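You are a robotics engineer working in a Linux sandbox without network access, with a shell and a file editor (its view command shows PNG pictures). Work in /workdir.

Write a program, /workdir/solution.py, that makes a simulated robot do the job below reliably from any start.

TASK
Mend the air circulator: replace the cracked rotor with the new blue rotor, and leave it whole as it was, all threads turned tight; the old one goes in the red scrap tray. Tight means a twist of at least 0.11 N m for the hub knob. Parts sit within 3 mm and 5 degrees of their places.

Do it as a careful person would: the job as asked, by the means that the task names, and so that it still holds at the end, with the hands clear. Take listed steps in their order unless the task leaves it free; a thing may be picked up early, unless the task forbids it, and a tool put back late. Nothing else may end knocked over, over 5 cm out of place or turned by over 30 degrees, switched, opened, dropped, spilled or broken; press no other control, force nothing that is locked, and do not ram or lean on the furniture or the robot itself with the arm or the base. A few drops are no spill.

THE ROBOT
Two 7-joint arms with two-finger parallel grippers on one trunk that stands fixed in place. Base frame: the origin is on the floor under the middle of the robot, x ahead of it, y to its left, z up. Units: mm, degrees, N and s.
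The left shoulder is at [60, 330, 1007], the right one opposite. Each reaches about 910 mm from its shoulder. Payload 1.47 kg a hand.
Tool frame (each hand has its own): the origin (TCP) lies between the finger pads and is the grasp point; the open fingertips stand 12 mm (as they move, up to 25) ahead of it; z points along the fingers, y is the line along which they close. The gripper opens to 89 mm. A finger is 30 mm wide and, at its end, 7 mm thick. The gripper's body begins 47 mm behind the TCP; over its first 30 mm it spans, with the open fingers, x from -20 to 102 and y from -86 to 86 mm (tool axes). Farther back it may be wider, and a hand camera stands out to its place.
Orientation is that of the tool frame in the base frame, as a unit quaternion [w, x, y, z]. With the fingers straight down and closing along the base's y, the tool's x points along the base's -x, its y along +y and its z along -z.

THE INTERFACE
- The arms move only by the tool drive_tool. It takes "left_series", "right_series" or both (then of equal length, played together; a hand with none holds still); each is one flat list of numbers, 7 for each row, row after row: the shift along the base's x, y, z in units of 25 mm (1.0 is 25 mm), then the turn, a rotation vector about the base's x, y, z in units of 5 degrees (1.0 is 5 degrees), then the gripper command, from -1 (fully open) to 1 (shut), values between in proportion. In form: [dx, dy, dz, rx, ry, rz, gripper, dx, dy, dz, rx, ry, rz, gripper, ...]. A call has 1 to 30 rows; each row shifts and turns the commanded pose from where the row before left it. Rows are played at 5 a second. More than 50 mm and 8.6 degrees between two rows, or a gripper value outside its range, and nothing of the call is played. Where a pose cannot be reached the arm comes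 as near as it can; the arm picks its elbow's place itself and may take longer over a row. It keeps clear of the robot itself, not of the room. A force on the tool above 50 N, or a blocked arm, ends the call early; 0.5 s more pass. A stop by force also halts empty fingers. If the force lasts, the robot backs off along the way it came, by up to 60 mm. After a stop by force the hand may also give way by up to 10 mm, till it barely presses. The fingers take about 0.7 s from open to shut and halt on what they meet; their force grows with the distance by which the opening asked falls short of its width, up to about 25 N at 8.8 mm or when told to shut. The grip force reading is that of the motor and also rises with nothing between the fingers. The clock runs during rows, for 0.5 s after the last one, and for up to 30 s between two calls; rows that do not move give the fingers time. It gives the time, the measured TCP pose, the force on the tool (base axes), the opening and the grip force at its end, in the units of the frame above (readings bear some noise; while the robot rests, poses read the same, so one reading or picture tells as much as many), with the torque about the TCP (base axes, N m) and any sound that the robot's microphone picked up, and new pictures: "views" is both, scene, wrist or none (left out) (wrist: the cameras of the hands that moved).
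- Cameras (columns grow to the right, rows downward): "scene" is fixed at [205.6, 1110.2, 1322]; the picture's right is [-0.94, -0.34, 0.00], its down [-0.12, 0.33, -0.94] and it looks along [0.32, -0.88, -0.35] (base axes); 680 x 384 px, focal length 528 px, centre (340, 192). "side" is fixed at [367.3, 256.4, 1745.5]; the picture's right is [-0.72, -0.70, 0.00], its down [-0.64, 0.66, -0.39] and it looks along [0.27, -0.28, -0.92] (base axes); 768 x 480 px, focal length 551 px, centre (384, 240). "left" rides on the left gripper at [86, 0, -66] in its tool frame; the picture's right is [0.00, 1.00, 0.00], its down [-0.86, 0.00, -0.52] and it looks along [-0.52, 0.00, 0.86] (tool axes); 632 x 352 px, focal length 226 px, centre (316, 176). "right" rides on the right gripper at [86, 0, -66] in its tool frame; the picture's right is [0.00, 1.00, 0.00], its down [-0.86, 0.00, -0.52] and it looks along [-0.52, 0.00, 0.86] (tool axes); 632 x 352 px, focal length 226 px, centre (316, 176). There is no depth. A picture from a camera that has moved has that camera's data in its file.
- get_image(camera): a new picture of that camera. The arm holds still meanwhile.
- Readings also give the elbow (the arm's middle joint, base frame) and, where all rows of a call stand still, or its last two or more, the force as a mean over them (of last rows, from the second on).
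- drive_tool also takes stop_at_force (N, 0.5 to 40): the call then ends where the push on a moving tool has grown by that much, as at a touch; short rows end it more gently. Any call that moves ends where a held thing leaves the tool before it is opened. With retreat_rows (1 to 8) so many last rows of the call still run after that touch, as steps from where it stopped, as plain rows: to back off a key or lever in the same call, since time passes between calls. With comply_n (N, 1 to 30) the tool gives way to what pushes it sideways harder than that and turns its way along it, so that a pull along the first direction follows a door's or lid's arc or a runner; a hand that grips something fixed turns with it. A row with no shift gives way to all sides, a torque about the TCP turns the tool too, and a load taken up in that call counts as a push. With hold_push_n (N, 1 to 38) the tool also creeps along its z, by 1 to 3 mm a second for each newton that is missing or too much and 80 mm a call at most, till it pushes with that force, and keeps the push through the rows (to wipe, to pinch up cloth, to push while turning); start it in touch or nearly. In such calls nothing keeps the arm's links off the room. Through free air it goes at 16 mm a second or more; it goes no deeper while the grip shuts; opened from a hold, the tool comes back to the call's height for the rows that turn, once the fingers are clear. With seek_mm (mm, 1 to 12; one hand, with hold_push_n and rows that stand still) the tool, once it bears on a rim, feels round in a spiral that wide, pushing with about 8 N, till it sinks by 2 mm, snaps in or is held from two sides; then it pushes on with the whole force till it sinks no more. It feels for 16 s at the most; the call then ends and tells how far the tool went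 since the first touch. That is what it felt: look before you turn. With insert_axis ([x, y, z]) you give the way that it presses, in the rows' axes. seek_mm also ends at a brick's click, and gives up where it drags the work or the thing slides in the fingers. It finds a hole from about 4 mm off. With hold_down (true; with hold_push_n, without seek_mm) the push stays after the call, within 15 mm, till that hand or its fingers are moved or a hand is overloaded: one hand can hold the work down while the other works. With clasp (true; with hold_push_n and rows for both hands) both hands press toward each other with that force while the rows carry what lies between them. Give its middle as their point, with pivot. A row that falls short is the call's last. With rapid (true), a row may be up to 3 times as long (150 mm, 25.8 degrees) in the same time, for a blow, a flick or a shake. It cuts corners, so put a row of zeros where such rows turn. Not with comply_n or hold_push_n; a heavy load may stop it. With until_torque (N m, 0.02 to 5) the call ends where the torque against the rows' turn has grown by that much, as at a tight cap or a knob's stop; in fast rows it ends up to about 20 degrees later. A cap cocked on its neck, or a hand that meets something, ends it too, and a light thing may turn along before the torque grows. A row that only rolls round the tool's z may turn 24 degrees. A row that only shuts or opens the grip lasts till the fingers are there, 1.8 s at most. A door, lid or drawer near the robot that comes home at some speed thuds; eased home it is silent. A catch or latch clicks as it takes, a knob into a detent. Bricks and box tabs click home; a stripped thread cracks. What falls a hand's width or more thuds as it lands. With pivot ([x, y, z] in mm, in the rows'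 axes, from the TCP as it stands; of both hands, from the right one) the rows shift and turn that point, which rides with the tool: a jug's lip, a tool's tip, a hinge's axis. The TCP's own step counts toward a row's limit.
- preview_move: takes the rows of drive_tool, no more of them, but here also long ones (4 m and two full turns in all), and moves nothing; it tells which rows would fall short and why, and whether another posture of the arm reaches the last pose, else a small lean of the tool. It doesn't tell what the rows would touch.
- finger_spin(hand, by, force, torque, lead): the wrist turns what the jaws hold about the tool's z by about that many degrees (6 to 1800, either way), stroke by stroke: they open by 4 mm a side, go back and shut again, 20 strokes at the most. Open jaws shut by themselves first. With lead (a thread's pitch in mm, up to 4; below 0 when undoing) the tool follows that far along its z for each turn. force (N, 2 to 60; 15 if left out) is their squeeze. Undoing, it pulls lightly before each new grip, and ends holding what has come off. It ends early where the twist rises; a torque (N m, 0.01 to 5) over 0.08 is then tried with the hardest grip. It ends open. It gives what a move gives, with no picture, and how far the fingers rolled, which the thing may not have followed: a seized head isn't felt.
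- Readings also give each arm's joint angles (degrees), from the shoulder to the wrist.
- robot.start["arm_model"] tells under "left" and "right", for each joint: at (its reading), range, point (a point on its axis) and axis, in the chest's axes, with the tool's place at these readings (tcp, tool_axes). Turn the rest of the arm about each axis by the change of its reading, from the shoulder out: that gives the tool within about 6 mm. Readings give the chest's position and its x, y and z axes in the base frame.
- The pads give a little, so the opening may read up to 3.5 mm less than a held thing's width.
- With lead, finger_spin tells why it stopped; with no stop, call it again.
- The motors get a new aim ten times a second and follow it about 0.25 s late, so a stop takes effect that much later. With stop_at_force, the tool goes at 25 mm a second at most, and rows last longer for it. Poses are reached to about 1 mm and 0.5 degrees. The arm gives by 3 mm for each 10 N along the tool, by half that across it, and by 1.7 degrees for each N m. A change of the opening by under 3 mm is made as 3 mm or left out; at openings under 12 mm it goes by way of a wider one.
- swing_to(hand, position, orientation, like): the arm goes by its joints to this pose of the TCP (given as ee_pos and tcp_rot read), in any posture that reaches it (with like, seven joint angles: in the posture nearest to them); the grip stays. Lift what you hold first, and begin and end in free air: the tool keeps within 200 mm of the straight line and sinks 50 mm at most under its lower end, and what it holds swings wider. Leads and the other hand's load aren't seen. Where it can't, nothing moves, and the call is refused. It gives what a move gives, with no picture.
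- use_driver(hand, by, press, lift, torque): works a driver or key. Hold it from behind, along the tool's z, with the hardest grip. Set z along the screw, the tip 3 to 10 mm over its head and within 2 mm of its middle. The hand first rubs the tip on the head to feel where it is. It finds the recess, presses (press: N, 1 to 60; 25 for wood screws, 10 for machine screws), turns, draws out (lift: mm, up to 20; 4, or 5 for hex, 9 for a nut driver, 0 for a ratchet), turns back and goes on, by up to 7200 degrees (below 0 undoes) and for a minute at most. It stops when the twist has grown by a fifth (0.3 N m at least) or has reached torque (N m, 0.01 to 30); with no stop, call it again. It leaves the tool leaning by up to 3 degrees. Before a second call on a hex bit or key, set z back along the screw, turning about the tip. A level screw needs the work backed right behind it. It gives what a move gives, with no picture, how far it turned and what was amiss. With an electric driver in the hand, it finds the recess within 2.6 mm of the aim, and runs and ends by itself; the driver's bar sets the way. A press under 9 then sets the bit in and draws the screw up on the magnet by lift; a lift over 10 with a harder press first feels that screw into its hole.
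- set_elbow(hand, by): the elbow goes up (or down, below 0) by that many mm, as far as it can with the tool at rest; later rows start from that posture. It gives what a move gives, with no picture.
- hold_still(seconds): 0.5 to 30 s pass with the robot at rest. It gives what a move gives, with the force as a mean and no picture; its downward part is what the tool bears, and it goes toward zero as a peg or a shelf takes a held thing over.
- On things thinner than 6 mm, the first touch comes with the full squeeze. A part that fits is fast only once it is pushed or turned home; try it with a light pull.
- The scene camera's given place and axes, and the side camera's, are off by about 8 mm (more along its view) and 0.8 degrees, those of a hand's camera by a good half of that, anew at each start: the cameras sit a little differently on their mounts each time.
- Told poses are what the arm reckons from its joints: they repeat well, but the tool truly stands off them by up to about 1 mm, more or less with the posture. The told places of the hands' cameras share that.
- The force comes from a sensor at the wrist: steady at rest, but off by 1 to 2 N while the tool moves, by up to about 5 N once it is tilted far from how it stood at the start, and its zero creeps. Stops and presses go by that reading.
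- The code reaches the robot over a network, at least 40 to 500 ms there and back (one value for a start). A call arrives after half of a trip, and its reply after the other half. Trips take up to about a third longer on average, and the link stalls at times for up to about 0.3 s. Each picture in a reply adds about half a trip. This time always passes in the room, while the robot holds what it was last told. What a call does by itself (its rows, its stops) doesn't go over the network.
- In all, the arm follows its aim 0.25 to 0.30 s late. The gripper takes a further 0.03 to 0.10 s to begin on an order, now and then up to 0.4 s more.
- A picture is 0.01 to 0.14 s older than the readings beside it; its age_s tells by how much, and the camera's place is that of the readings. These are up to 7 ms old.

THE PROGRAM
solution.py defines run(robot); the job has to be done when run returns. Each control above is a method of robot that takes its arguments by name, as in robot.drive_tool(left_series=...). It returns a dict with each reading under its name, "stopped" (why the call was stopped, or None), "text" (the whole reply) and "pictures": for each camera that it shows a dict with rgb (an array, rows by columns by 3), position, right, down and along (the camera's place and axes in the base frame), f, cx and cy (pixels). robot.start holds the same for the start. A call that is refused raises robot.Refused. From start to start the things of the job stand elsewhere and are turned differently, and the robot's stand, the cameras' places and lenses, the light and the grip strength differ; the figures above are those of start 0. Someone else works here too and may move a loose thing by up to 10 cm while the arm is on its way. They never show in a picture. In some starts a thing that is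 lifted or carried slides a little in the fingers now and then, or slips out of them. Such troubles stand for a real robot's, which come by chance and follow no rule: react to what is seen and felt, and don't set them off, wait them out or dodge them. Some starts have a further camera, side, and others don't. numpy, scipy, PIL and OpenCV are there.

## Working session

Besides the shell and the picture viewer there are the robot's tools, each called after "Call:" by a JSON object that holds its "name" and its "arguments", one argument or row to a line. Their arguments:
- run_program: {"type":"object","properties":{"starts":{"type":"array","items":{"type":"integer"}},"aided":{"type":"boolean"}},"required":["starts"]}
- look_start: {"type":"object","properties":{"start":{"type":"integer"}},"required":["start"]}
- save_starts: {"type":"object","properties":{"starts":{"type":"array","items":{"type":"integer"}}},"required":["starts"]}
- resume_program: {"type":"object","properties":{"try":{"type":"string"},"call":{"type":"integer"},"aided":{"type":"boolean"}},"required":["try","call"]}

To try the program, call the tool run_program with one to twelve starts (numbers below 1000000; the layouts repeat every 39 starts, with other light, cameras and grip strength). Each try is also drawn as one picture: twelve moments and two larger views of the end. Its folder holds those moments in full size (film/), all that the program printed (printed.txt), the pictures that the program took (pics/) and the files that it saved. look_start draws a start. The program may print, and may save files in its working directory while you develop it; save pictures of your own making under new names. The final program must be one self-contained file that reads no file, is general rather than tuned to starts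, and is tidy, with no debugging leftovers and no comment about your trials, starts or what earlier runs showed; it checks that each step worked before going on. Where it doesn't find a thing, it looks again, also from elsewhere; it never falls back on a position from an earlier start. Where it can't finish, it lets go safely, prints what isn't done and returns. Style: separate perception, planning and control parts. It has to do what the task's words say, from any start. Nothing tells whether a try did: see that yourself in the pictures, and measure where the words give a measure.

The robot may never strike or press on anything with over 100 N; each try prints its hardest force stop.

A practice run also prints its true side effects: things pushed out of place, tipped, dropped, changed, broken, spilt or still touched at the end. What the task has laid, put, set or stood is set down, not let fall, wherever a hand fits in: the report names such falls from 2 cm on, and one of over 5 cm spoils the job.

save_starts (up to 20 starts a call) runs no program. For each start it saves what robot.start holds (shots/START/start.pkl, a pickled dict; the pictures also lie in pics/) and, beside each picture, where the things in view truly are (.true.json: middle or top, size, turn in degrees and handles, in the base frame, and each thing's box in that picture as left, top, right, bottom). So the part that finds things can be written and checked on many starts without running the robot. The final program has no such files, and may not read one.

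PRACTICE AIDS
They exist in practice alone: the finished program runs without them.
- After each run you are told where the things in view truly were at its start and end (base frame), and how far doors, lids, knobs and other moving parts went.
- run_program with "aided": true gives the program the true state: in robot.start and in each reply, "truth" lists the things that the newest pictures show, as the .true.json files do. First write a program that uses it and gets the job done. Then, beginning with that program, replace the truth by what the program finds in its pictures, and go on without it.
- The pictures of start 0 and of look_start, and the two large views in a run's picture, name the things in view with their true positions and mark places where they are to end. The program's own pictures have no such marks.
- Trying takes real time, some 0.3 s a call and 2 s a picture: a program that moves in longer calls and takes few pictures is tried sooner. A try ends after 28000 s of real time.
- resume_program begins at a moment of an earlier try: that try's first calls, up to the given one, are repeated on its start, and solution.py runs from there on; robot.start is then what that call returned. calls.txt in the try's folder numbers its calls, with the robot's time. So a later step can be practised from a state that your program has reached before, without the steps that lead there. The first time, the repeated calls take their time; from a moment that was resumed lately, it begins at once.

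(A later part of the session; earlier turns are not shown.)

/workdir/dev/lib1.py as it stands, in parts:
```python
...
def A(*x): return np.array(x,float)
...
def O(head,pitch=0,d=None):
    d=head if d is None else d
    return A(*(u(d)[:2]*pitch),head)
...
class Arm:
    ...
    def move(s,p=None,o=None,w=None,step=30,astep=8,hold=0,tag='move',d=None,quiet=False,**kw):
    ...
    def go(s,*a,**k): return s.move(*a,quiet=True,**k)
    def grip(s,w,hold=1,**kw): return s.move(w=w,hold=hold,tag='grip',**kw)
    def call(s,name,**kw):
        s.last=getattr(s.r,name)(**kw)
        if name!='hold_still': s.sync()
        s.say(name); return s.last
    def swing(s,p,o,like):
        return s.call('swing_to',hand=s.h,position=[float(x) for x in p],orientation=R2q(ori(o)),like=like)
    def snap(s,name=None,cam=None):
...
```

View /workdir/dev/m1.png

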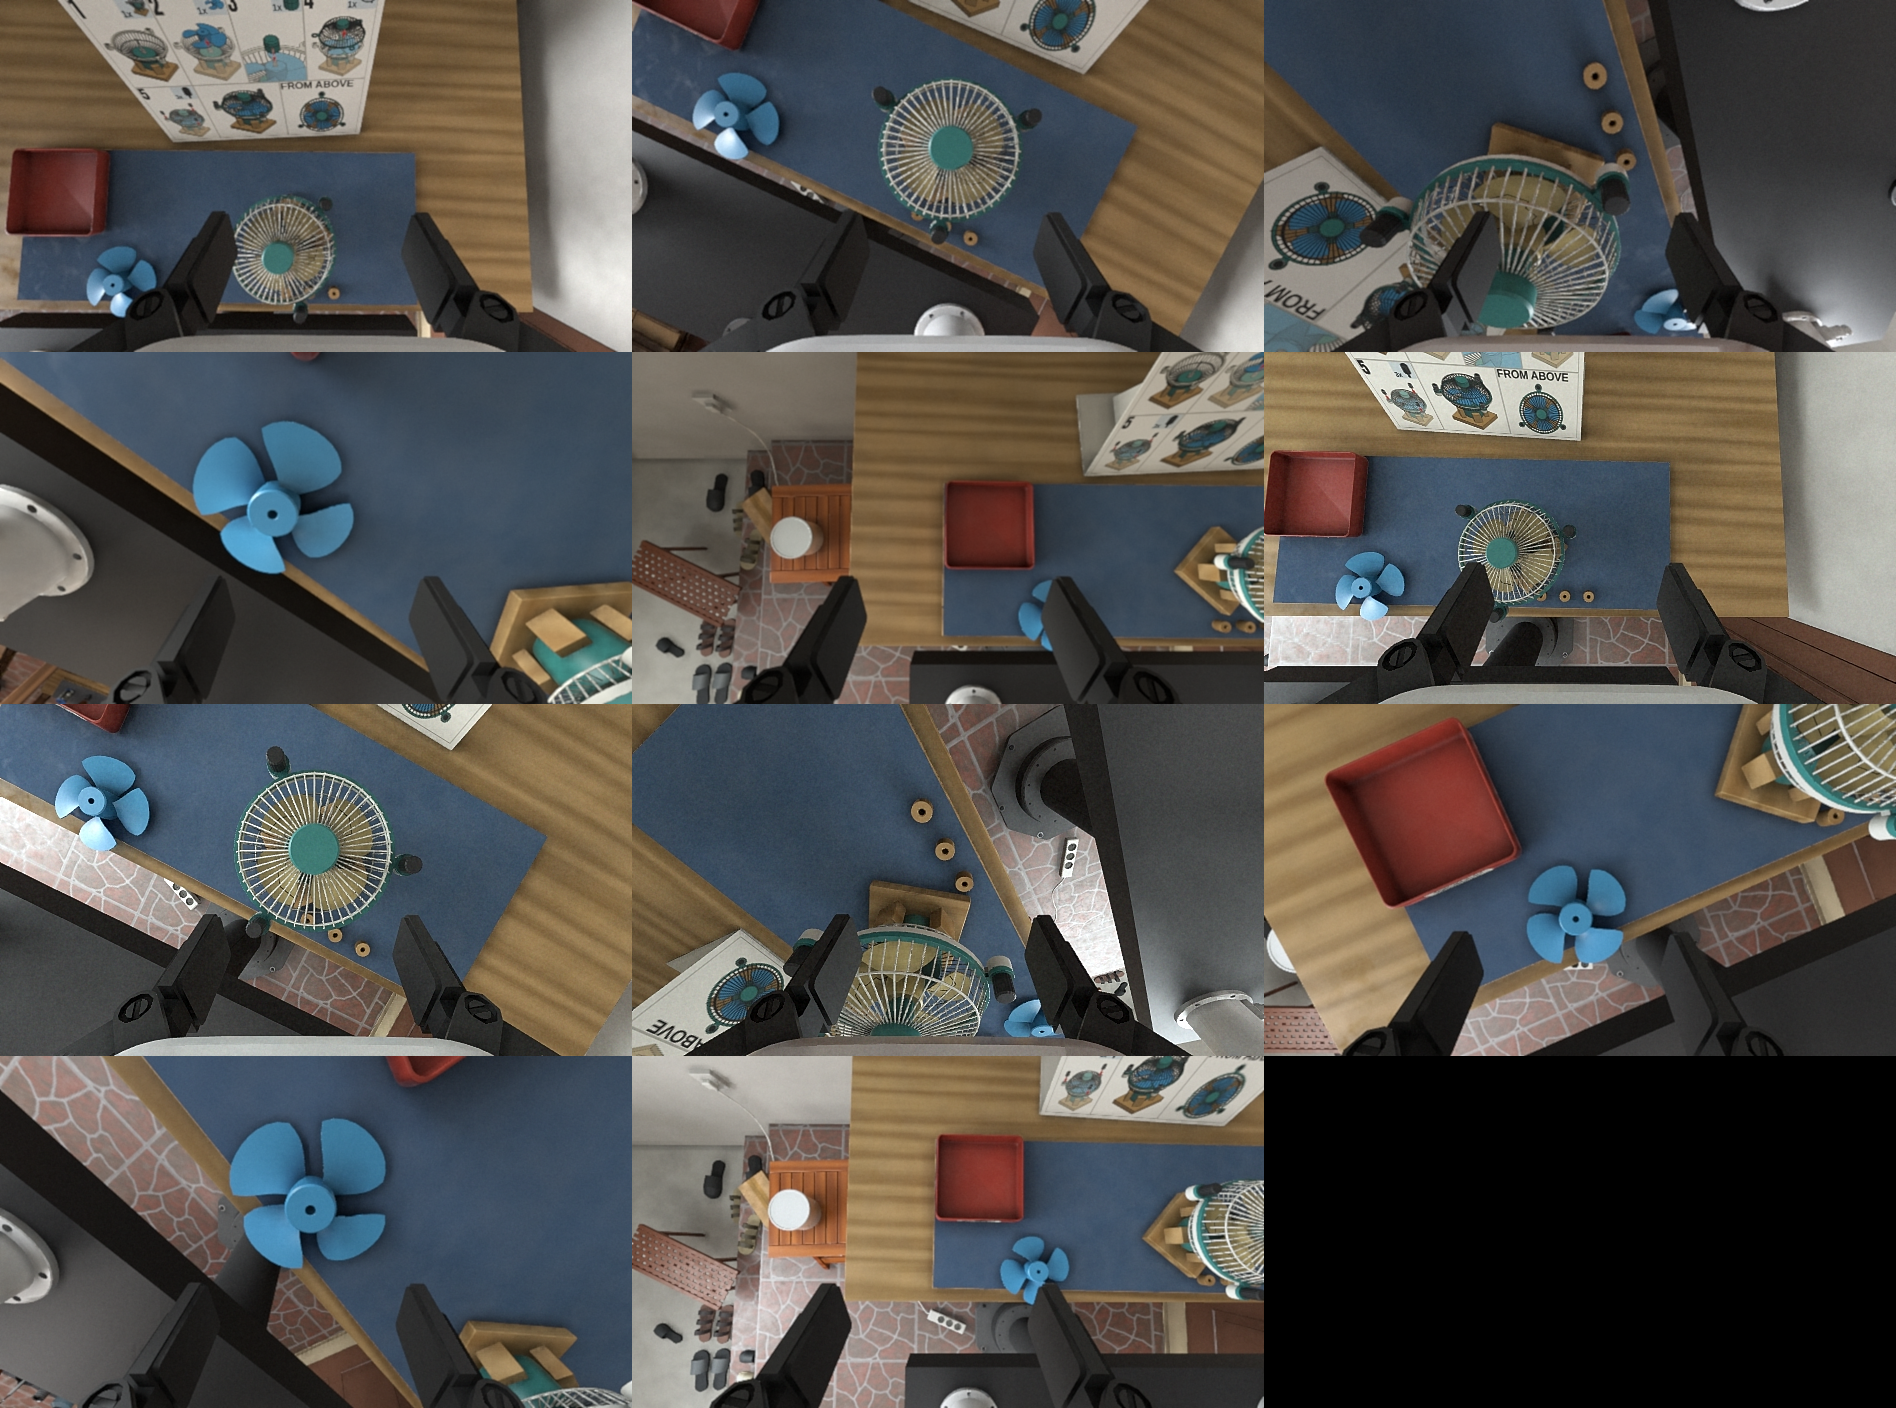

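```bash
cd /workdir; for d in runs/0{02,03,04,05,06,07,08,09,10,11,12,13,14,15,16,17,18}_*; do echo "== $d $(wc -l < $d/calls.txt) calls"; head -c 700 $d/printed.txt; done | cut -c1-210 | head -150; cat dev/lib1.py
```

```text
== runs/002_*  calls
== runs/003_start0 23 calls
/workdir/runs/003_start0 True
[{'name': 'circulator motor', 'centre': [685.0, -179.0, 807.0], 'size': [205.0, 205.0, 131.0], 'yaw': -93.0, 'tilt': 0, 'foot_top_z': [742.0, 873.0]}, {'name': 'new blue rotor', 'centre': [508.0, 117.0, 757.0],
move t 2.3 p [399.9, 300.1, 1049.4] F [-0.2, 0.1, -0.2] M [-0.03, -0.01, 0.0] w 88.8 ff 0.1 j [28, -28, -18, 128, -8, 78, -166] stop None
move t 4.5 p [503.0, -274.8, 961.0] F [0.3, 0.1, 0.4] M [-0.01, 0.04, 0.0] w 88.8 ff 0.2 j [95, -28, -78, 120, -30, 69, -149] stop None
move t 6.4 p [502.1, -275.0, 869.3] F [-0.1, 0.3, -0.3] M [-0.05, -0.01, 0.0] w 88.8 ff 0.1 j [105, -28, -94, 128, -36, 54, -146] stop None
move t 9.8 p [503.8, -274.7, 870.4] F [0.0, 0.3, 0.0] M [-0.04, 0.0, 0.0] w 88.8 ff 0.0 j [115, -11, -107, 129, -14, 48, -71] stop None
move t 13.3 p [503.1, -274.6, 870.5] F [0.1, 0.2, -0.2] M [-0.02, 0.02, 0.01] w 88.8 ff 0.1 j [127, -6, -120, 130, -7, 47, 12] stop None
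move t 16.8 p== runs/005_start0 31 calls
move t 2.3 p [400.3, 300.2, 1049.7] F [-0.4, 0.3, -0.2] M [-0.04, -0.04, -0.01] w 88.8 ff 0.1 j [28, -28, -18, 128, -8, 78, -166] stop None
swing t 5.0 p [500.4, -270.0, 1000.1] F [0.0, 0.0, 0.0] M [0.0, 0.0, 0.0] w 88.8 ff 0.2 j [9, -5, -1, 117, 0, 68, -48] stop None
still t 6.2 p [500.0, -270.0, 1000.3] F [0.2, 0.1, 0.1] M [-0.02, 0.03, 0.0] w 88.8 ff 0.0 j [9, -5, -1, 117, 0, 68, -48] stop None
still t 7.4 p [500.1, -270.0, 1000.3] F [0.1, 0.1, 0.0] M [-0.01, 0.01, 0.01] w 88.8 ff 0.1 j [9, -5, -1, 117, 0, 68, -48] stop None
d(30,10,-10) t 8.3 p [530.0, -259.7, 989.9] F [0.4, 0.3, 0.1] M [-0.04, 0.04, 0.0] w 88.8 ff 0.1 j [10, 0, -1, 112, 0, 67, -47] stop None
d(30,10,-10) t 9.3 p [560.6,== runs/006_start0 73 calls
r swing_to t 5.0 p [500.5, -270.2, 999.9] o [-0.2, -0.1, 56.7] F [0.0, 0.1, 0.1] M [-0.02, -0.01, 0.0] w 88.8 0.2 j [9, -5, -1, 117, 0, 68, -48] 
     truth guard peg [774.0, -184.0, 858.0] -93.0 0
     truth guard peg [624.0, -85.0, 858.0] -93.0 0
     truth guard peg [613.0, -265.0, 858.0] -93.0 0
r move t 10.2 p [613.2, -265.4, 885.4] o [0.1, 0.1, 56.8] F [0.0, 0.2, 0.1] M [-0.03, 0.0, 0.0] w 33.9 0.1 j [7, 21, -1, 103, 0, 55, -50] 
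r grip t 11.6 p [612.9, -265.2, 885.7] o [0.1, 0.1, 57.0] F [-1.2, 0.8, 0.5] M [-0.01, 0.05, 0.01] w 18.9 24.9 j [7, 21, -1, 103, 0, 55, -50] 
     truth guard peg [774.0, -184.0, 858.0] -93.0 0
     truth guard peg [624.0, -85.0, 858.0] -93.0 0
     truth gua== runs/007_start0 86 calls
r move t 121.3 p [670.5, -177.1, 892.5] o [0.1, 0.0, 0.2] F [0.1, 0.1, 0.1] M [-0.01, 0.03, 0.01] w 44.1 0.0 j [12, 34, 1, 80, -1, 64, 14] 
r grip t 122.9 p [670.7, -177.8, 892.6] o [0.1, -0.1, 0.2] F [0.0, -1.7, 0.3] M [-0.06, 0.05, 0.01] w 27.9 25.1 j [12, 34, 1, 80, -1, 64, 14] 
     truth kg [('circulator motor', [685.0, -179.0, 807.0], -94.0, 0), ('hub knob', [671.0, -178.0, 873.0], -94.0, 0), ('cracked rotor', [671.0, -177.0, 847.0], -94.0, 0)]
r turn t 124.5 p [670.7, -177.8, 892.7] o [0.1, 0.1, 3.7] F [0.0, -0.6, 0.0] M [0.1, 0.04, -0.15] w 27.9 24.6 j [12, 34, 2, 80, -1, 64, 11] 
r turn t 125.9 p [670.7, -177.9, 892.7] o [0.1, 0.5, 7.6] F [0.1, -0.4, -0.1] M [0.1, 0.04, -0.1] w 27.9== runs/008_start0 108 calls
r finger_spin t 264.1 p [669.9, -178.2, 900.5] o [-0.3, 0.9, 184.8] F [0.3, 0.1, -0.3] M [0.0, 0.06, 0.01] w 42.3 0.1 j [-10, 39, 33, 79, -21, 68, -159] 
    TEXT ['fingers rolled: -880.0', 'strokes: 6']
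     truth k1 [('new blue rotor', [508.0, 117.0, 757.0], 53.0, 0), ('hub knob', [671.0, -178.0, 879.0], 81.0, 0), ('cracked rotor', [671.0, -177.0, 847.0], -94.0, 0)]
r grip t 265.8 p [669.9, -178.2, 900.5] o [-0.3, 0.9, 184.8] F [0.4, 0.0, -0.1] M [0.01, 0.09, 0.02] w 27.3 25.0 j [-10, 39, 33, 79, -21, 68, -159] 
r move t 267.2 p [669.9, -178.2, 900.5] o [-0.3, 0.9, 184.8] F [0.4, 0.0, -0.3] M [0.02, 0.11, 0.02] w 27.3 24.4 j [-10, 39, 33, 79, -21, 68, -159] STOP
    TEXT ['stopped in row 4== runs/009_start0 109 calls
r finger_spin t 323.1 p [671.0, -178.4, 909.1] o [-0.2, 0.2, 185.2] F [0.4, 0.2, -0.4] M [-0.01, 0.09, 0.01] w 27.3 25.1 j [-9, 38, 33, 78, -21, 69, -159] STOP
    TEXT ['fingers rolled: -720.0', 'strokes: 5', 'stopped: it has come off its thread and is still held']
     truth k1 [('hub knob', [671.0, -179.0, 886.0], 80.0, 2), ('cracked rotor', [670.0, -177.0, 847.0], -94.0, 0)]
r move t 325.4 p [671.0, -178.5, 916.7] o [-0.2, 0.2, 185.2] F [0.3, -0.1, -0.3] M [0.02, 0.06, 0.0] w 27.3 25.4 j [-9, 38, 33, 77, -21, 70, -159] 
     truth k2 [('hub knob', [671.0, -179.0, 894.0], 80.0, 2), ('cracked rotor', [670.0, -177.0, 847.0], -94.0, 0)]
r move t 327.9 p [670.6, -178.1, 942.4] o [-0.2, 0.2, 1== runs/010_start0 141 calls
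r move t 356.3 p [671.0, -178.3, 876.1] o [-0.2, 0.2, -0.1] F [0.2, 0.1, -0.4] M [0.01, 0.06, 0.01] w 55.5 0.1 j [13, 36, 1, 81, 0, 62, 14] 
r grip t 358.2 p [671.0, -178.5, 876.0] o [-0.2, 0.2, -0.1] F [0.1, -0.1, -0.3] M [0.01, 0.05, 0.01] w 42.0 24.8 j [13, 36, 1, 81, 0, 62, 14] 
r move t 361.8 p [670.5, -178.3, 924.2] o [-0.2, 0.2, -0.1] F [0.2, 0.0, -0.8] M [0.01, 0.05, 0.01] w 42.0 24.3 j [13, 33, 1, 77, 0, 69, 14] 
     truth oldup [('cracked rotor', [670.0, -178.0, 895.0], -93.0, 0)]
r move t 366.9 p [688.3, 69.0, 944.5] o [8.4, 5.4, 29.9] F [0.1, -0.1, -0.8] M [0.05, 0.04, 0.03] w 42.0 24.7 j [31, 66, 7, 20, -6, 83, 3] 
    TEXT ['right hand out of reach, approached as far as the ar== runs/011_start0 162 calls
r grip t 409.5 p [671.6, -177.8, 874.8] o [-0.0, -0.1, -3.2] F [0.3, 0.1, -0.3] M [0.01, 0.07, 0.02] w 56.1 0.1 j [18, 36, -5, 81, 3, 62, 15] 
     truth newdone [('new blue rotor', [671.0, -178.0, 847.0], -3.0, 0), ('hub knob', [601.0, -19.0, 753.0], -15.0, 0)]
     truth k [('new blue rotor', [671.0, -178.0, 847.0], -3.0, 0), ('hub knob', [601.0, -19.0, 753.0], -15.0, 0)]
r move t 419.4 p [601.0, -19.4, 771.8] o [0.0, 0.0, 90.0] F [0.3, 0.2, -0.2] M [-0.01, 0.08, 0.02] w 44.1 0.0 j [20, 43, 11, 87, -10, 49, -53] 
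r grip t 420.8 p [601.0, -19.4, 771.8] o [0.0, 0.0, 90.0] F [0.3, 0.2, -0.2] M [0.0, 0.07, 0.01] w 26.7 25.5 j [20, 43, 11, 87, -10, 49, -53] 
     truth kgrip [('new blue rotor',== runs/012_start0 206 calls
r move t 583.1 p [670.9, -178.4, 892.2] o [0.0, 0.0, 59.7] F [0.4, 0.1, -0.5] M [-0.01, 0.09, 0.01] w 41.7 0.1 j [4, 35, 13, 80, -8, 64, -41] 
r grip t 585.0 p [670.2, -178.0, 892.2] o [-0.2, 0.1, 59.8] F [-1.9, 0.9, 0.1] M [0.01, 0.16, 0.09] w 27.3 25.1 j [4, 35, 13, 80, -8, 64, -41] 
0 58.3 0.13 27.3 | 1 56.5 0.36 27.3 | 2 54.4 0.33 27.6 |      truth t [('circulator motor', [685.0, -179.0, 807.0], -93.0, 0), ('new blue rotor', [671.0, -178.0, 847.0], -3.0, 0), ('hub knob', [671.0, -178.0, 8
3 52.3 0.34 27.6 | 4 50.4 0.35 27.6 | 5 48.3 0.32 27.9 |      truth t [('circulator motor', [685.0, -179.0, 807.0], -94.0, 0), ('new blue rotor', [671.0, -178.0, 847.0], -3.0, 0), ('hub== runs/013_start0 213 ca
r move t 582.7 p [670.7, -177.8, 892.0] o [-0.2, -0.2, 43.0] F [0.2, 0.1, -0.4] M [0.01, 0.04, 0.02] w 41.7 0.1 j [6, 35, 10, 80, -6, 65, -25] 
r grip t 584.4 p [670.5, -177.6, 892.0] o [-0.3, -0.1, 43.1] F [-0.6, 0.7, -0.1] M [0.01, 0.07, 0.01] w 27.9 25.2 j [6, 35, 10, 80, -6, 65, -25] 
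45.6 -0.14 27.9 | 48.7 -0.15 27.9 | 51.8 -0.1 27.9 | 54.8 -0.07 27.9 |      truth t [('hub knob', [671.0, -178.0, 873.0], -1.0, 0)]
57.6 -0.1 27.9 | 60.9 -0.06 27.9 | 63.8 -0.04 27.9 | 66.8 -0.01 27.9 |      truth t [('hub knob', [671.0, -178.0, 873.0], 10.0, 0)]
69.9 0.0 27.9 | 72.9 0.0 27.9 | 75.9 0.0 27.9 | 78.8 0.0 27.9 |      truth t [('hub knob', [671.0, -178.0, 873.0], 23.0, 0)]
81.9 -0.01 27.9 | 84.== runs/014_start0 270 calls
     truth g [('wire guard', [663.0, -395.0, 770.0], -94.0, 0)]
r move t 585.9 p [649.6, -394.2, 810.9] o [0.1, -0.1, 0.0] F [0.4, 0.2, -0.5] M [-0.01, 0.08, 0.01] w 62.4 0.0 j [-3, 33, -2, 96, 1, 49, -7] 
r grip t 587.8 p [649.4, -394.4, 811.1] o [0.1, 0.0, 0.0] F [0.2, 0.5, -0.2] M [-0.13, 0.18, -0.01] w 45.9 24.2 j [-4, 33, -2, 96, 1, 49, -7] 
r move t 593.8 p [671.1, -178.0, 935.1] o [0.1, -0.1, 0.0] F [0.5, 0.2, -1.6] M [-0.02, 0.09, 0.01] w 45.9 25.1 j [12, 33, 2, 76, -1, 70, 14] 
     truth gover [('wire guard', [684.0, -179.0, 895.0], -94.0, 0)]
(0, 0) 0
r move t 597.7 p [671.3, -178.2, 919.1] o [0.1, -0.0, -0.1] F [0.1, -0.2, 0.0] M [0.08, 0.05, 0.03] w 45.9 24.8 j [12, 33, 2, 78, -== runs/015_start0 293 calls
     truth a [('circulator motor', [685.0, -179.0, 807.0], -93.0, 0), ('guard peg', [776.0, -184.0, 864.0], -97.0, 5), ('guard peg', [624.0, -85.0, 862.0], -95.0, 1), ('guard peg', [614.0, -265.0, 858.0], -93.0
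r move t 732.6 p [778.3, -184.6, 909.0] o [17.9, -1.1, -3.2] F [-0.1, -0.1, 0.3] M [0.0, 0.07, 0.02] w 0.0 20.5 j [15, 44, -4, 68, -2, 50, 17] STOP
    TEXT ['stopped in row 6 (right hand): touch']
[ 774.93934826 -184.40622604  882.14541992]
r move t 734.0 p [778.5, -184.5, 908.9] o [18.0, -1.1, -3.4] F [0.1, 0.0, 2.2] M [-0.01, 0.07, 0.02] w 0.0 19.2 j [15, 44, -4, 68, -2, 50, 17] 
r move t 735.4 p [778.3, -184.6, 908.8] o [18.2, -1.1, -3.2] F [-0.1, -0.1, 4.3] M [-0.01, 0.12, 0== runs/016_start0 276 calls
r move t 721.5 p [769.0, -183.1, 898.3] o [17.9, -1.2, -3.1] F [0.5, 0.0, 0.3] M [0.02, 0.08, 0.02] w 18.9 24.5 j [16, 42, -4, 73, -2, 47, 17] STOP
    TEXT ['stopped in row 6 (right hand): touch']
r move t 725.1 p [770.5, -183.3, 891.5] o [18.4, -1.4, -3.1] F [0.5, 0.0, 0.7] M [0.03, 0.0, 0.03] w 18.9 25.1 j [16, 42, -5, 73, -2, 46, 18] STOP
    TEXT ['the right tool went since the first touch: [1.3, -0.2, -6.9]', 'stopped in row 11 (right hand): it sank and bears again, or is held from two sides; the commanded pose is now the measured one']
     truth a [('guard peg', [776.0, -184.0, 864.0], -97.0, 6), ('guard peg', [624.0, -85.0, 862.0], -95.0, 1), ('guard peg', [614.0, -265.0, 858.0], -9== runs/017_start0 260 calls
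Traceback (most recent call last):
  File "solution.py", line 81, in run
    t('0')
    ~^^^^^
  File "solution.py", line 80, in t
    R.snap(n); print(n,[(x['centre'],x['tilt']) for x in R.last['truth'] if x['name']=='guard peg' and x['centre'][2] not in(858,862)],R.last['right_contact_force'],R.last['right_ee_pos'])
0 [([500.0, -218.0, 760.0], 0)]
25 [([501.0, -218.0, 786.0], 0)]
up [([501.0, -218.0, 918.0], 0)]
over [([775.0, -185.0, 920.0], 10)]
over2 [([775.0, -185.0, 884.0], 10)]
over3 [([776.0, -182.0, 876.0], 10)]
import numpy as np, pickle, os
from scipy.spatial.transform import Rotation as Rot
def q2R(q): return Rot.from_quat([q[1],q[2],q[3],q[0]]).as_matrix()
def R2q(R):
    x,y,z,w=Rot.from_matrix(R).as_quat(); return [float(w),float(x),float(y),float(z)]
DOWN=np.diag([-1.,1,-1])
def A(*x): return np.array(x,float)
def u(a): return A(np.cos(np.radians(a)),np.sin(np.radians(a)),0)
def ori(o):
    """o=(lean x, lean y, heading of tool x): fingers lean toward (lx,ly)"""
    return Rot.from_rotvec(np.radians([o[1],-o[0],0])).as_matrix()@Rot.from_euler('z',o[2]-180,degrees=True).as_matrix()@DOWN
def unori(R,near):
    z=R[:,2]; a=np.degrees(np.arccos(np.clip(-z[2],-1,1))); n=np.hypot(z[0],z[1])+1e-12; l=z[:2]/n*a
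    x=Rot.from_rotvec(np.radians([l[1],-l[0],0])).as_matrix().T@R[:,0]; hd=np.degrees(np.arctan2(x[1],x[0]))
    return A(l[0],l[1],near+(hd-near+180)%360-180)
def O(head,pitch=0,d=None):
    d=head if d is None else d
    return A(*(u(d)[:2]*pitch),head)
def tip(w): return np.sqrt(55**2-(35.5-(89-w)/2)**2)-30
LOG=[]
class Arm:
    def __init__(s,robot,h):
        s.r=robot; s.h=h; s.last=l=robot.start
        s.g=float(np.clip(1-2*l[h+'_width']/89,-1,1)) if l[h+'_finger_force']<3 else 1.
        s.sync()
    def sync(s):
        j=s.last[s.h+'_joint angles']
        s.p=s.pos(); base=np.degrees(np.arctan2(s.p[1]-(330 if s.h=='left' else -330),s.p[0]-60))
        s.o=unori(s.rot(),base-j[6])
    def pos(s): return np.array(s.last[s.h+'_ee_pos'],float)
    def rot(s): return q2R(s.last[s.h+'_tcp_rot'])
    def say(s,tag):
        l=s.last;h=s.h
        print(h[0],tag,'t',l['time'],'p',l[h+'_ee_pos'],'o',np.round(unori(s.rot(),s.o[2]),1).tolist(),'F',l[h+'_contact_force'],'M',l[h+'_moment'],'w',l[h+'_width'],l[h+'_finger_force'],'j',[int(x) for x in l[h+'_joint angles']],'STOP' if l['stopped'] else '')
        extra=[x for x in l['text'].split('\n') if not x.startswith(('left_','right_','time','chest','left joints','right joints'))]
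        if extra: print('    TEXT',[x.replace("the force on the tool changed by as much as was asked; the commanded pose now lies on the row's line, as far along as the tool got",'touch') for x in extra])
    def move(s,p=None,o=None,w=None,step=30,astep=8,hold=0,tag='move',d=None,quiet=False,**kw):
        if d is not None: p=s.p+np.array(d,float)
        p=s.p if p is None else np.array(p,float); o=s.o if o is None else np.array(o,float)
        if w is not None: s.g=float(np.clip(1-2*w/89,-1,1))
        n=max(1,int(np.ceil(max(np.linalg.norm(p-s.p)/step,np.linalg.norm(o-s.o)/astep))))
        rows=[]
        for i in range(n):
            rv=Rot.from_matrix(ori(s.o+(o-s.o)*(i+1)/n)@ori(s.o+(o-s.o)*i/n).T).as_rotvec(degrees=True)
            rows.append(list((p-s.p)/n/25)+list(rv/5)+[s.g])
        rows+=[[0]*6+[s.g]]*hold
        s.p,s.o=p,o
        for i in range(0,len(rows),30):
            s.last=s.r.drive_tool(**{s.h+'_series':[float(x) for r in rows[i:i+30] for x in r]},**kw)
            if s.last['stopped']: break
        if s.last['stopped'] or 'hold_push_n' in kw or 'comply_n' in kw or 'out of reach' in s.last['text']: s.sync()
        if not quiet or s.last['stopped'] or 'heard' in s.last['text'] or 'reach' in s.last['text']: s.say(tag)
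        return s.last
    def go(s,*a,**k): return s.move(*a,quiet=True,**k)
    def grip(s,w,hold=1,**kw): return s.move(w=w,hold=hold,tag='grip',**kw)
    def call(s,name,**kw):
        s.last=getattr(s.r,name)(**kw)
        if name!='hold_still': s.sync()
        s.say(name); return s.last
    def swing(s,p,o,like):
        return s.call('swing_to',hand=s.h,position=[float(x) for x in p],orientation=R2q(ori(o)),like=like)
    def snap(s,name=None,cam=None):
        cam=cam or s.h
        r=s.r.get_image(camera=cam); s.tr=r.get('truth')
        d=dict(r['pictures'][cam]); d['name']=name
        d['state']={k:v for k,v in r.items() if k not in('pictures','arm_model')}
        LOG.append(d); pickle.dump(LOG,open('snaps.pkl','wb'))
        x=[(t['name'],t['centre'],t['yaw'],t['tilt']) for t in r.get('truth',[]) if t['name'] in SHOW]
        if x: print('     truth',name,x)
        return d
SHOW=[]
C=A(670.9,-178.3,0)
PA=[-123.3,116.7,-3.3]
PEG=[C+103.7*u(a) for a in PA]
HOLD=[A(498.4,-317.9,0),A(499.4,-268.3,0),A(500.5,-218.6,0)]
def Z(z): return A(0,0,z)bash: runs/002_*/calls.txt: No such file or directory
head: cannot open 'runs/002_*/printed.txt' for reading: No such file or directory
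```

```bash
cd /workdir; cat runs/006_start0/printed.txt | grep -v "truth" | cut -c1-200 | head -40; cat dev/exp1.py | head -40
```

```text
r swing_to t 5.0 p [500.5, -270.2, 999.9] o [-0.2, -0.1, 56.7] F [0.0, 0.1, 0.1] M [-0.02, -0.01, 0.0] w 88.8 0.2 j [9, -5, -1, 117, 0, 68, -48] 
r move t 10.2 p [613.2, -265.4, 885.4] o [0.1, 0.1, 56.8] F [0.0, 0.2, 0.1] M [-0.03, 0.0, 0.0] w 33.9 0.1 j [7, 21, -1, 103, 0, 55, -50] 
r grip t 11.6 p [612.9, -265.2, 885.7] o [0.1, 0.1, 57.0] F [-1.2, 0.8, 0.5] M [-0.01, 0.05, 0.01] w 18.9 24.9 j [7, 21, -1, 103, 0, 55, -50] 
r move t 14.5 p [613.0, -265.8, 906.2] o [0.1, 0.1, 56.8] F [0.0, 0.2, 0.0] M [-0.03, 0.01, 0.0] w 18.9 24.8 j [7, 19, -1, 102, 0, 58, -50] 
    TEXT ['heard: pop']
r move t 20.1 p [498.1, -318.7, 807.8] o [0.2, 0.2, 90.0] F [0.3, 0.2, -0.1] M [-0.02, 0.05, 0.01] w 18.9 24.8 j [3, 9, -1, 135, 0, 35, -89] 
r move t 23.9 p [498.4, -318.6, 787.6] o [0.2, 0.1, 90.0] F [0.0, 0.0, 1.1] M [-0.03, 0.03, 0.0] w 18.9 24.8 j [3, 12, -1, 135, 0, 32, -89] stopped in row 14 (right hand): the force on the tool change
    TEXT ["stopped in row 14 (right hand): the force on the tool changed by as much as was asked; the commanded pose now lies on the row's line, as far along as the tool got"]
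  tip at [ 498.4        -317.6         743.10227277]
r grip t 25.2 p [498.4, -318.6, 787.6] o [0.2, 0.1, 90.0] F [0.2, 0.1, 0.0] M [-0.02, 0.04, 0.0] w 33.6 0.1 j [3, 12, -1, 135, 0, 32, -89] 
r move t 36.6 p [624.9, -84.6, 885.2] o [-0.1, -0.2, -62.9] F [0.1, 0.1, 0.1] M [-0.01, 0.02, 0.01] w 33.6 0.1 j [25, 32, -2, 85, 1, 62, 85] 
r grip t 38.2 p [624.4, -84.8, 885.3] o [-0.3, -0.2, -62.9] F [-2.2, -0.9, 0.9] M [-0.03, 0.1, 0.0] w 18.9 24.5 j [25, 32, -2, 85, 1, 62, 85] 
r move t 41.0 p [624.3, -84.7, 905.8] o [-0.1, -0.1, -62.9] F [0.3, 0.0, -0.1] M [0.0, 0.04, -0.01] w 18.9 25.0 j [25, 31, -2, 84, 1, 64, 85] 
    TEXT ['heard: pop']
r move t 49.6 p [500.6, -268.3, 807.6] o [0.0, 0.0, 89.9] F [0.1, 0.1, -0.2] M [-0.02, 0.02, 0.0] w 18.9 24.9 j [4, 10, 3, 133, -1, 36, -81] 
r move t 51.9 p [501.0, -268.3, 800.7] o [0.0, 0.0, 89.9] F [-0.2, 0.4, 0.0] M [-0.03, 0.03, 0.0] w 18.9 24.7 j [4, 11, 3, 133, -1, 34, -81] stopped in row 7 (right hand): the force on the tool change
    TEXT ["stopped in row 7 (right hand): the force on the tool changed by as much as was asked; the commanded pose now lies on the row's line, as far along as the tool got"]
  tip at [ 501.         -267.3         756.20227277]
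r grip t 53.3 p [501.0, -268.3, 800.7] o [0.0, 0.0, 89.9] F [0.1, 0.1, 0.0] M [-0.02, 0.03, 0.0] w 33.6 0.2 j [4, 11, 3, 133, -1, 34, -81] 
r move t 63.2 p [769.3, -184.3, 885.7] o [17.9, -0.9, -2.8] F [0.1, 0.0, 0.1] M [0.01, 0.03, 0.02] w 33.6 0.0 j [15, 43, -4, 74, -2, 45, 17] 
r grip t 64.6 p [769.3, -184.0, 886.2] o [17.9, -1.1, -3.4] F [0.2, 0.3, 0.8] M [0.02, 0.05, 0.01] w 18.9 24.2 j [16, 43, -4, 74, -2, 45, 17] 
r move t 67.5 p [769.8, -184.9, 906.4] o [17.9, -1.1, -3.4] F [0.2, 0.3, -0.1] M [-0.03, 0.05, 0.0] w 18.9 25.2 j [16, 41, -4, 72, -2, 48, 17] 
    TEXT ['heard: pop']
r move t 74.7 p [500.3, -223.1, 808.1] o [-0.1, 18.0, 90.2] F [0.3, 0.1, -0.3] M [0.01, 0.03, 0.04] w 19.2 24.8 j [-3, 11, 11, 133, 27, 36, -104] 
r move t 76.9 p [500.4, -223.5, 800.7] o [-0.1, 18.0, 90.1] F [0.6, -0.2, 0.0] M [-0.02, 0.07, 0.05] w 19.2 24.6 j [-3, 12, 11, 133, 27, 35, -105] stopped in row 6 (right hand): the force on the tool 
    TEXT ["stopped in row 6 (right hand): the force on the tool changed by as much as was asked; the commanded pose now lies on the row's line, as far along as the tool got"]
  tip at [ 500.4        -218.77527747  755.42574863]
r grip t 78.2 p [500.4, -223.5, 800.7] o [-0.1, 18.0, 90.1] F [0.7, 0.1, 0.0] M [-0.01, 0.09, 0.05] w 33.6 0.1 j [-3, 12, 11, 133, 27, 35, -105] 
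r move t 87.8 p [670.7, -178.0, 918.9] o [0.3, 0.2, 0.2] F [0.3, 0.1, -0.1] M [-0.01, 0.05, 0.0] w 61.5 0.1 j [11, 33, 3, 78, -1, 67, 14] 
r grip t 89.4 p [671.0, -178.0, 919.2] o [-0.0, 0.1, 0.2] F [0.8, 0.4, 0.1] M [-0.06, 0.07, 0.0] w 45.9 25.0 j [11, 33, 3, 77, -1, 68, 14] 
r move t 91.6 p [670.6, -178.4, 928.5] o [-0.0, 0.1, 0.2] F [0.3, 0.1, -1.6] M [0.0, 0.05, -0.01] w 45.9 24.5 j [11, 33, 3, 77, -1, 69, 14] 
r move t 93.9 p [670.6, -177.8, 968.8] o [-0.0, 0.1, 0.2] F [0.2, 0.2, -1.5] M [-0.03, 0.05, 0.0] w 45.9 24.8 j [11, 32, 3, 71, -1, 75, 14] 
r move t 101.3 p [650.2, -394.4, 810.8] o [-0.0, 0.1, 0.2] F [0.5, 0.3, -0.9] M [-0.04, 0.05, 0.0] w 45.9 24.9 j [-4, 33, -1, 96, 1, 49, -7] stopped in row 9 (right hand): the force on the tool change
    TEXT ["stopped in row 9 (right hand): the force on the tool changed by as much as was asked; the commanded pose now lies on the row's line, as far along as the tool got"]
r grip t 102.9 p [650.2, -394.5, 810.8] o [-0.0, 0.1, 0.2] F [0.3, 0.2, -0.1] M [-0.03, 0.06, 0.0] w 62.1 0.1 j [-4, 33, -1, 96, 1, 49, -7] 
def run(robot):
    L=Arm(robot,'left');R=Arm(robot,'right')
    L.go(d=[0,0,1]); say=Arm.say; Arm.say=lambda s,t: print('   ',t,s.last['time'],s.last['stopped'],[x for x in s.last['text'].split('\n') if 'heard' in x]) if s.last['stopped'] or 'heard' in s.last['text'] else None
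    L.swing(A(380,380,1130),O(0,35),[-10,0,0,100,0,80,0])
    R.swing(A(430,-250,1130),O(0,35),[10,0,0,100,0,80,0])
    def tr(a,name):
        a.snap(); return [t for t in a.tr if t['name']==name]
    def inh(a,name,tag):
        t=min(tr(a,name),key=lambda t:np.linalg.norm(t['centre']-a.pos())); print(' ',tag,a.last['time'],np.round((t['centre']-a.pos())@a.rot()),t['tilt'],t['yaw'],a.last[a.h+'_width']); return t
    t=tr(L,'new blue rotor')[0]; c=A(*t['centre']); print('new',c,t['yaw'])
    for k in range(2):
        L.go(A(c[0],c[1],860),O(-20),w=58); t=tr(L,'new blue rotor')[0]; c=A(*t['centre']); print('new',c,t['yaw'],t['tilt'])
        if t['tilt']>5: break
        L.go(A(c[0],c[1],860)); L.go(A(c[0],c[1],785)); L.grip(0); inh(L,'new blue rotor','grip')
        for i,d in enumerate(([0,0,30],[0,0,120],[0,100,0],[0,-100,0],[0,0,-130])):
            L.go(d=d); inh(L,'new blue rotor',str(d))
            if L.last['left_width']<10: break
        else: L.go(d=[0,0,-30],stop_at_force=4)
        L.grip(58); L.go(d=[0,0,150]); t=tr(L,'new blue rotor')[0]; c=A(*t['centre']); print('new',c,t['yaw'],t['tilt'])
    L.go(A(380,380,1130),O(0,35))
    t=tr(R,'cracked rotor') or tr(R,'hub knob'); c=A(*t[0]['centre']); a=t[0]['yaw']+90-120; print('fan',c,a)
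    p=c+103.7*u(a); R.go(A(p[0],p[1],980),O(a+180),w=31)
    t=tr(R,'cracked rotor') or tr(R,'hub knob'); c=A(*t[0]['centre']); a=t[0]['yaw']+90-120; print('fan',c,a)
    p=c+103.7*u(a); R.go(A(p[0],p[1],980),O(a+180)); R.go(A(p[0],p[1],885.5)); R.grip(0); inh(R,'guard peg','grip')
    for d in ([0,0,30],[0,0,70],[0,-100,0],[0,0,-100],[0,0,100],[0,100,0]):
        R.go(d=d); inh(R,'guard peg',str(d))
        if R.last['right_width']<10: break
```

```bash
cd /workdir; cat > dev/exp2.py <<'E'
def run(robot):
    R=Arm(robot,'right'); L=Arm(robot,'left')
    L.swing(A(380,480,1110),O(0,25),[-10,0,0,100,0,80,0])
    R.swing(A(600,-230,1000),O(57),[10,0,0,100,0,80,0])
    def tr(tag):
        R.snap(tag); print('   ',tag,[(t['name'][:9],t['centre'],t['tilt']) for t in R.tr if t['name'] in('guard peg','wire guard','circulator motor')])
    for p,o in ((A(613,-265.3,885.5),O(57)),(A(624.6,-84.7,885.5),O(-63)),(A(769.3,-184.2,885.9),O(-3.3,18))):
        R.go(A(p[0],p[1],950),o,w=31); R.go(p); R.grip(0)
        for k in range(4): R.move(d=[0,0,2.5],tag='up')
        tr('held'); R.grip(31); tr('free'); R.go(d=[0,0,55])
    R.go(A(670.8,-178,960),O(-3.3+60),w=62); tr('over'); R.go(A(670.8,-178,919)); R.grip(0); 
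    R.move(d=[0,0,4],stop_at_force=6); tr('lift4'); R.move(d=[0,0,20],stop_at_force=6); tr('lift24'); R.move(d=[0,0,30]); tr('lift54')
    R.move(A(650,-400,975)); R.move(A(650,-400,830)); tr('low'); R.move(d=[0,0,-30],stop_at_force=4); tr('down'); R.grip(62); R.go(d=[0,0,60]); tr('left')
    R.call('hold_still',seconds=10); tr('later')
    R.go(d=[0,0,-60]); R.grip(0); R.move(d=[0,0,30]); tr('again'); R.move(A(650,-400,975)); R.move(A(670.8,-178,975)); R.move(A(670.8,-178,935)); tr('above')
    R.move(d=[0,0,-25],stop_at_force=4); tr('on'); R.grip(62); R.go(d=[0,0,60]); tr('end')
E
cat dev/lib1.py dev/exp2.py > solution.py
```

```text
(no output)
```

Call:
{"name": "run_program", "arguments": {
  "starts": [0],
  "aided": true
}}

```text
start 0: the program ran to its end; ended at 91 s after 68 calls; force stops 0; side effects: none; picture: runs/023_start0/film.png
truly, at the start (base frame, mm): circulator motor middle [685.0, -179.0, 807.0], turned -93.0 degrees; new blue rotor middle [508.0, 117.0, 757.0], turned 53.0 degrees; wire guard middle [685.0, -179.0, 878.0], turned -93.0 degrees; hub knob middle [671.0, -178.0, 873.0], turned -93.0 degrees; guard peg middle [774.0, -184.0, 858.0], turned -93.0 degrees; guard peg middle [624.0, -85.0, 858.0], turned -93.0 degrees; guard peg middle [613.0, -265.0, 858.0], turned -93.0 degrees; cracked rotor middle [671.0, -178.0, 847.0], turned -93.0 degrees; scrap top [715.0, 263.0, 746.0], turned -91.0 degrees
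truly, at the end (base frame, mm): circulator motor middle [685.0, -179.0, 807.0], turned -94.0 degrees; new blue rotor middle [508.0, 117.0, 757.0], turned 53.0 degrees; wire guard middle [686.0, -177.0, 883.0], turned -91.0 degrees; hub knob middle [671.0, -178.0, 873.0], turned -94.0 degrees; guard peg middle [768.0, -186.0, 869.0], turned -6.0 degrees; guard peg middle [624.0, -82.0, 752.0], turned -69.0 degrees; guard peg middle [636.0, -310.0, 751.0], turned -47.0 degrees; cracked rotor middle [671.0, -178.0, 847.0], turned -94.0 degrees; scrap top [715.0, 263.0, 746.0], turned -91.0 degrees; blue job board middle [638.0, -70.0, 743.0], turned -91.0 degrees; circulator leaflet middle [946.0, 7.0, 863.0], turned -93.0 degrees
'wire guar', [665.0, -398.0, 780.0], 6), ('guard peg', [746.0, -407.0, 763.0], 83), ('guard peg', [624.0, -82.0, 752.0], 90), ('guard peg', [637.0, -310.0, 751.0], 90)]
r hold_still t 75.7 p [650.8, -399.9, 882.2] o [-0.2, 0.1, 56.7] F [0.3, 0.1, 0.0] M [-0.01, 0.06, 0.0] w 62.1 0.1 j [-26, 30, 24, 92, -14, 60, -54] 
    later [('circulato', [685.0, -179.0, 807.0], 0), ('wire guar', [665.0, -398.0, 780.0], 6), ('guard peg', [746.0, -407.0, 763.0], 83), ('guard peg', [624.0, -82.0, 752.0], 90), ('guard peg', [637.0, -310.0, 751.0], 90)]
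r grip t 79.2 p [650.3, -400.4, 822.5] o [-0.2, 0.1, 56.7] F [0.3, 0.1, -0.2] M [0.0, 0.06, 0.0] w 45.6 24.7 j [-25, 35, 22, 95, -16, 52, -53] 
r move t 80.3 p [650.4, -400.2, 852.7] o [-0.2, 0.1, 56.7] F [0.5, 0.2, -1.3] M [-0.03, 0.07, 0.0] w 45.6 25.0 j [-26, 32, 23, 94, -14, 56, -54] 
    again [('circulato', [685.0, -179.0, 807.0], 0), ('wire guar', [665.0, -397.0, 809.0], 6), ('guard peg', [746.0, -406.0, 793.0], 83), ('guard peg', [624.0, -82.0, 752.0], 90), ('guard peg', [636.0, -310.0, 751.0], 90)]
r move t 82.4 p [650.1, -399.5, 974.5] o [-0.2, 0.1, 56.7] F [0.2, 0.3, -1.7] M [-0.04, 0.05, 0.0] w 45.6 25.0 j [-25, 26, 24, 83, -11, 73, -56] 
r move t 84.8 p [670.7, -177.7, 975.0] o [-0.3, -0.0, 56.7] F [0.3, 0.1, -1.6] M [-0.02, 0.05, 0.0] w 45.6 24.4 j [-3, 35, 26, 69, -15, 78, -34] 
r move t 85.9 p [671.0, -177.9, 934.2] o [-0.3, -0.0, 56.7] F [0.1, 0.3, -1.4] M [-0.04, 0.03, 0.0] w 45.6 25.2 j [-5, 36, 28, 75, -17, 72, -33] 
    above [('circulato', [685.0, -179.0, 807.0], 0), ('wire guar', [685.0, -175.0, 891.0], 6), ('guard peg', [766.0, -184.0, 874.0], 83), ('guard peg', [624.0, -82.0, 752.0], 90), ('guard peg', [636.0, -310.0, 751.0], 90)]
r move t 87.7 p [671.0, -178.3, 928.7] o [0.2, -0.1, 56.6] F [0.0, 0.1, -1.7] M [-0.01, 0.02, 0.01] w 45.6 24.7 j [-5, 36, 28, 76, -17, 71, -32] STOP
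    TEXT ['stopped in row 1 (right hand): touch']
    on [('circulato', [685.0, -179.0, 807.0], 0), ('wire guar', [686.0, -177.0, 887.0], 2), ('guard peg', [767.0, -187.0, 871.0], 88), ('guard peg', [624.0, -82.0, 752.0], 90), ('guard peg', [636.0, -310.0, 751.0], 90)]
r grip t 89.3 p [671.1, -178.0, 929.2] o [0.4, -0.2, 56.6] F [0.1, 0.1, 0.0] M [-0.01, 0.04, 0.0] w 61.5 0.0 j [-5, 36, 28, 76, -17, 71, -32] 
    end [('circulato', [685.0, -179.0, 807.0], 0), ('wire guar', [686.0, -177.0, 883.0], 0), ('guard peg', [768.0, -186.0, 869.0], 89), ('guard peg', [624.0, -82.0, 752.0], 90), ('guard peg', [636.0, -310.0, 751.0], 90)]
```

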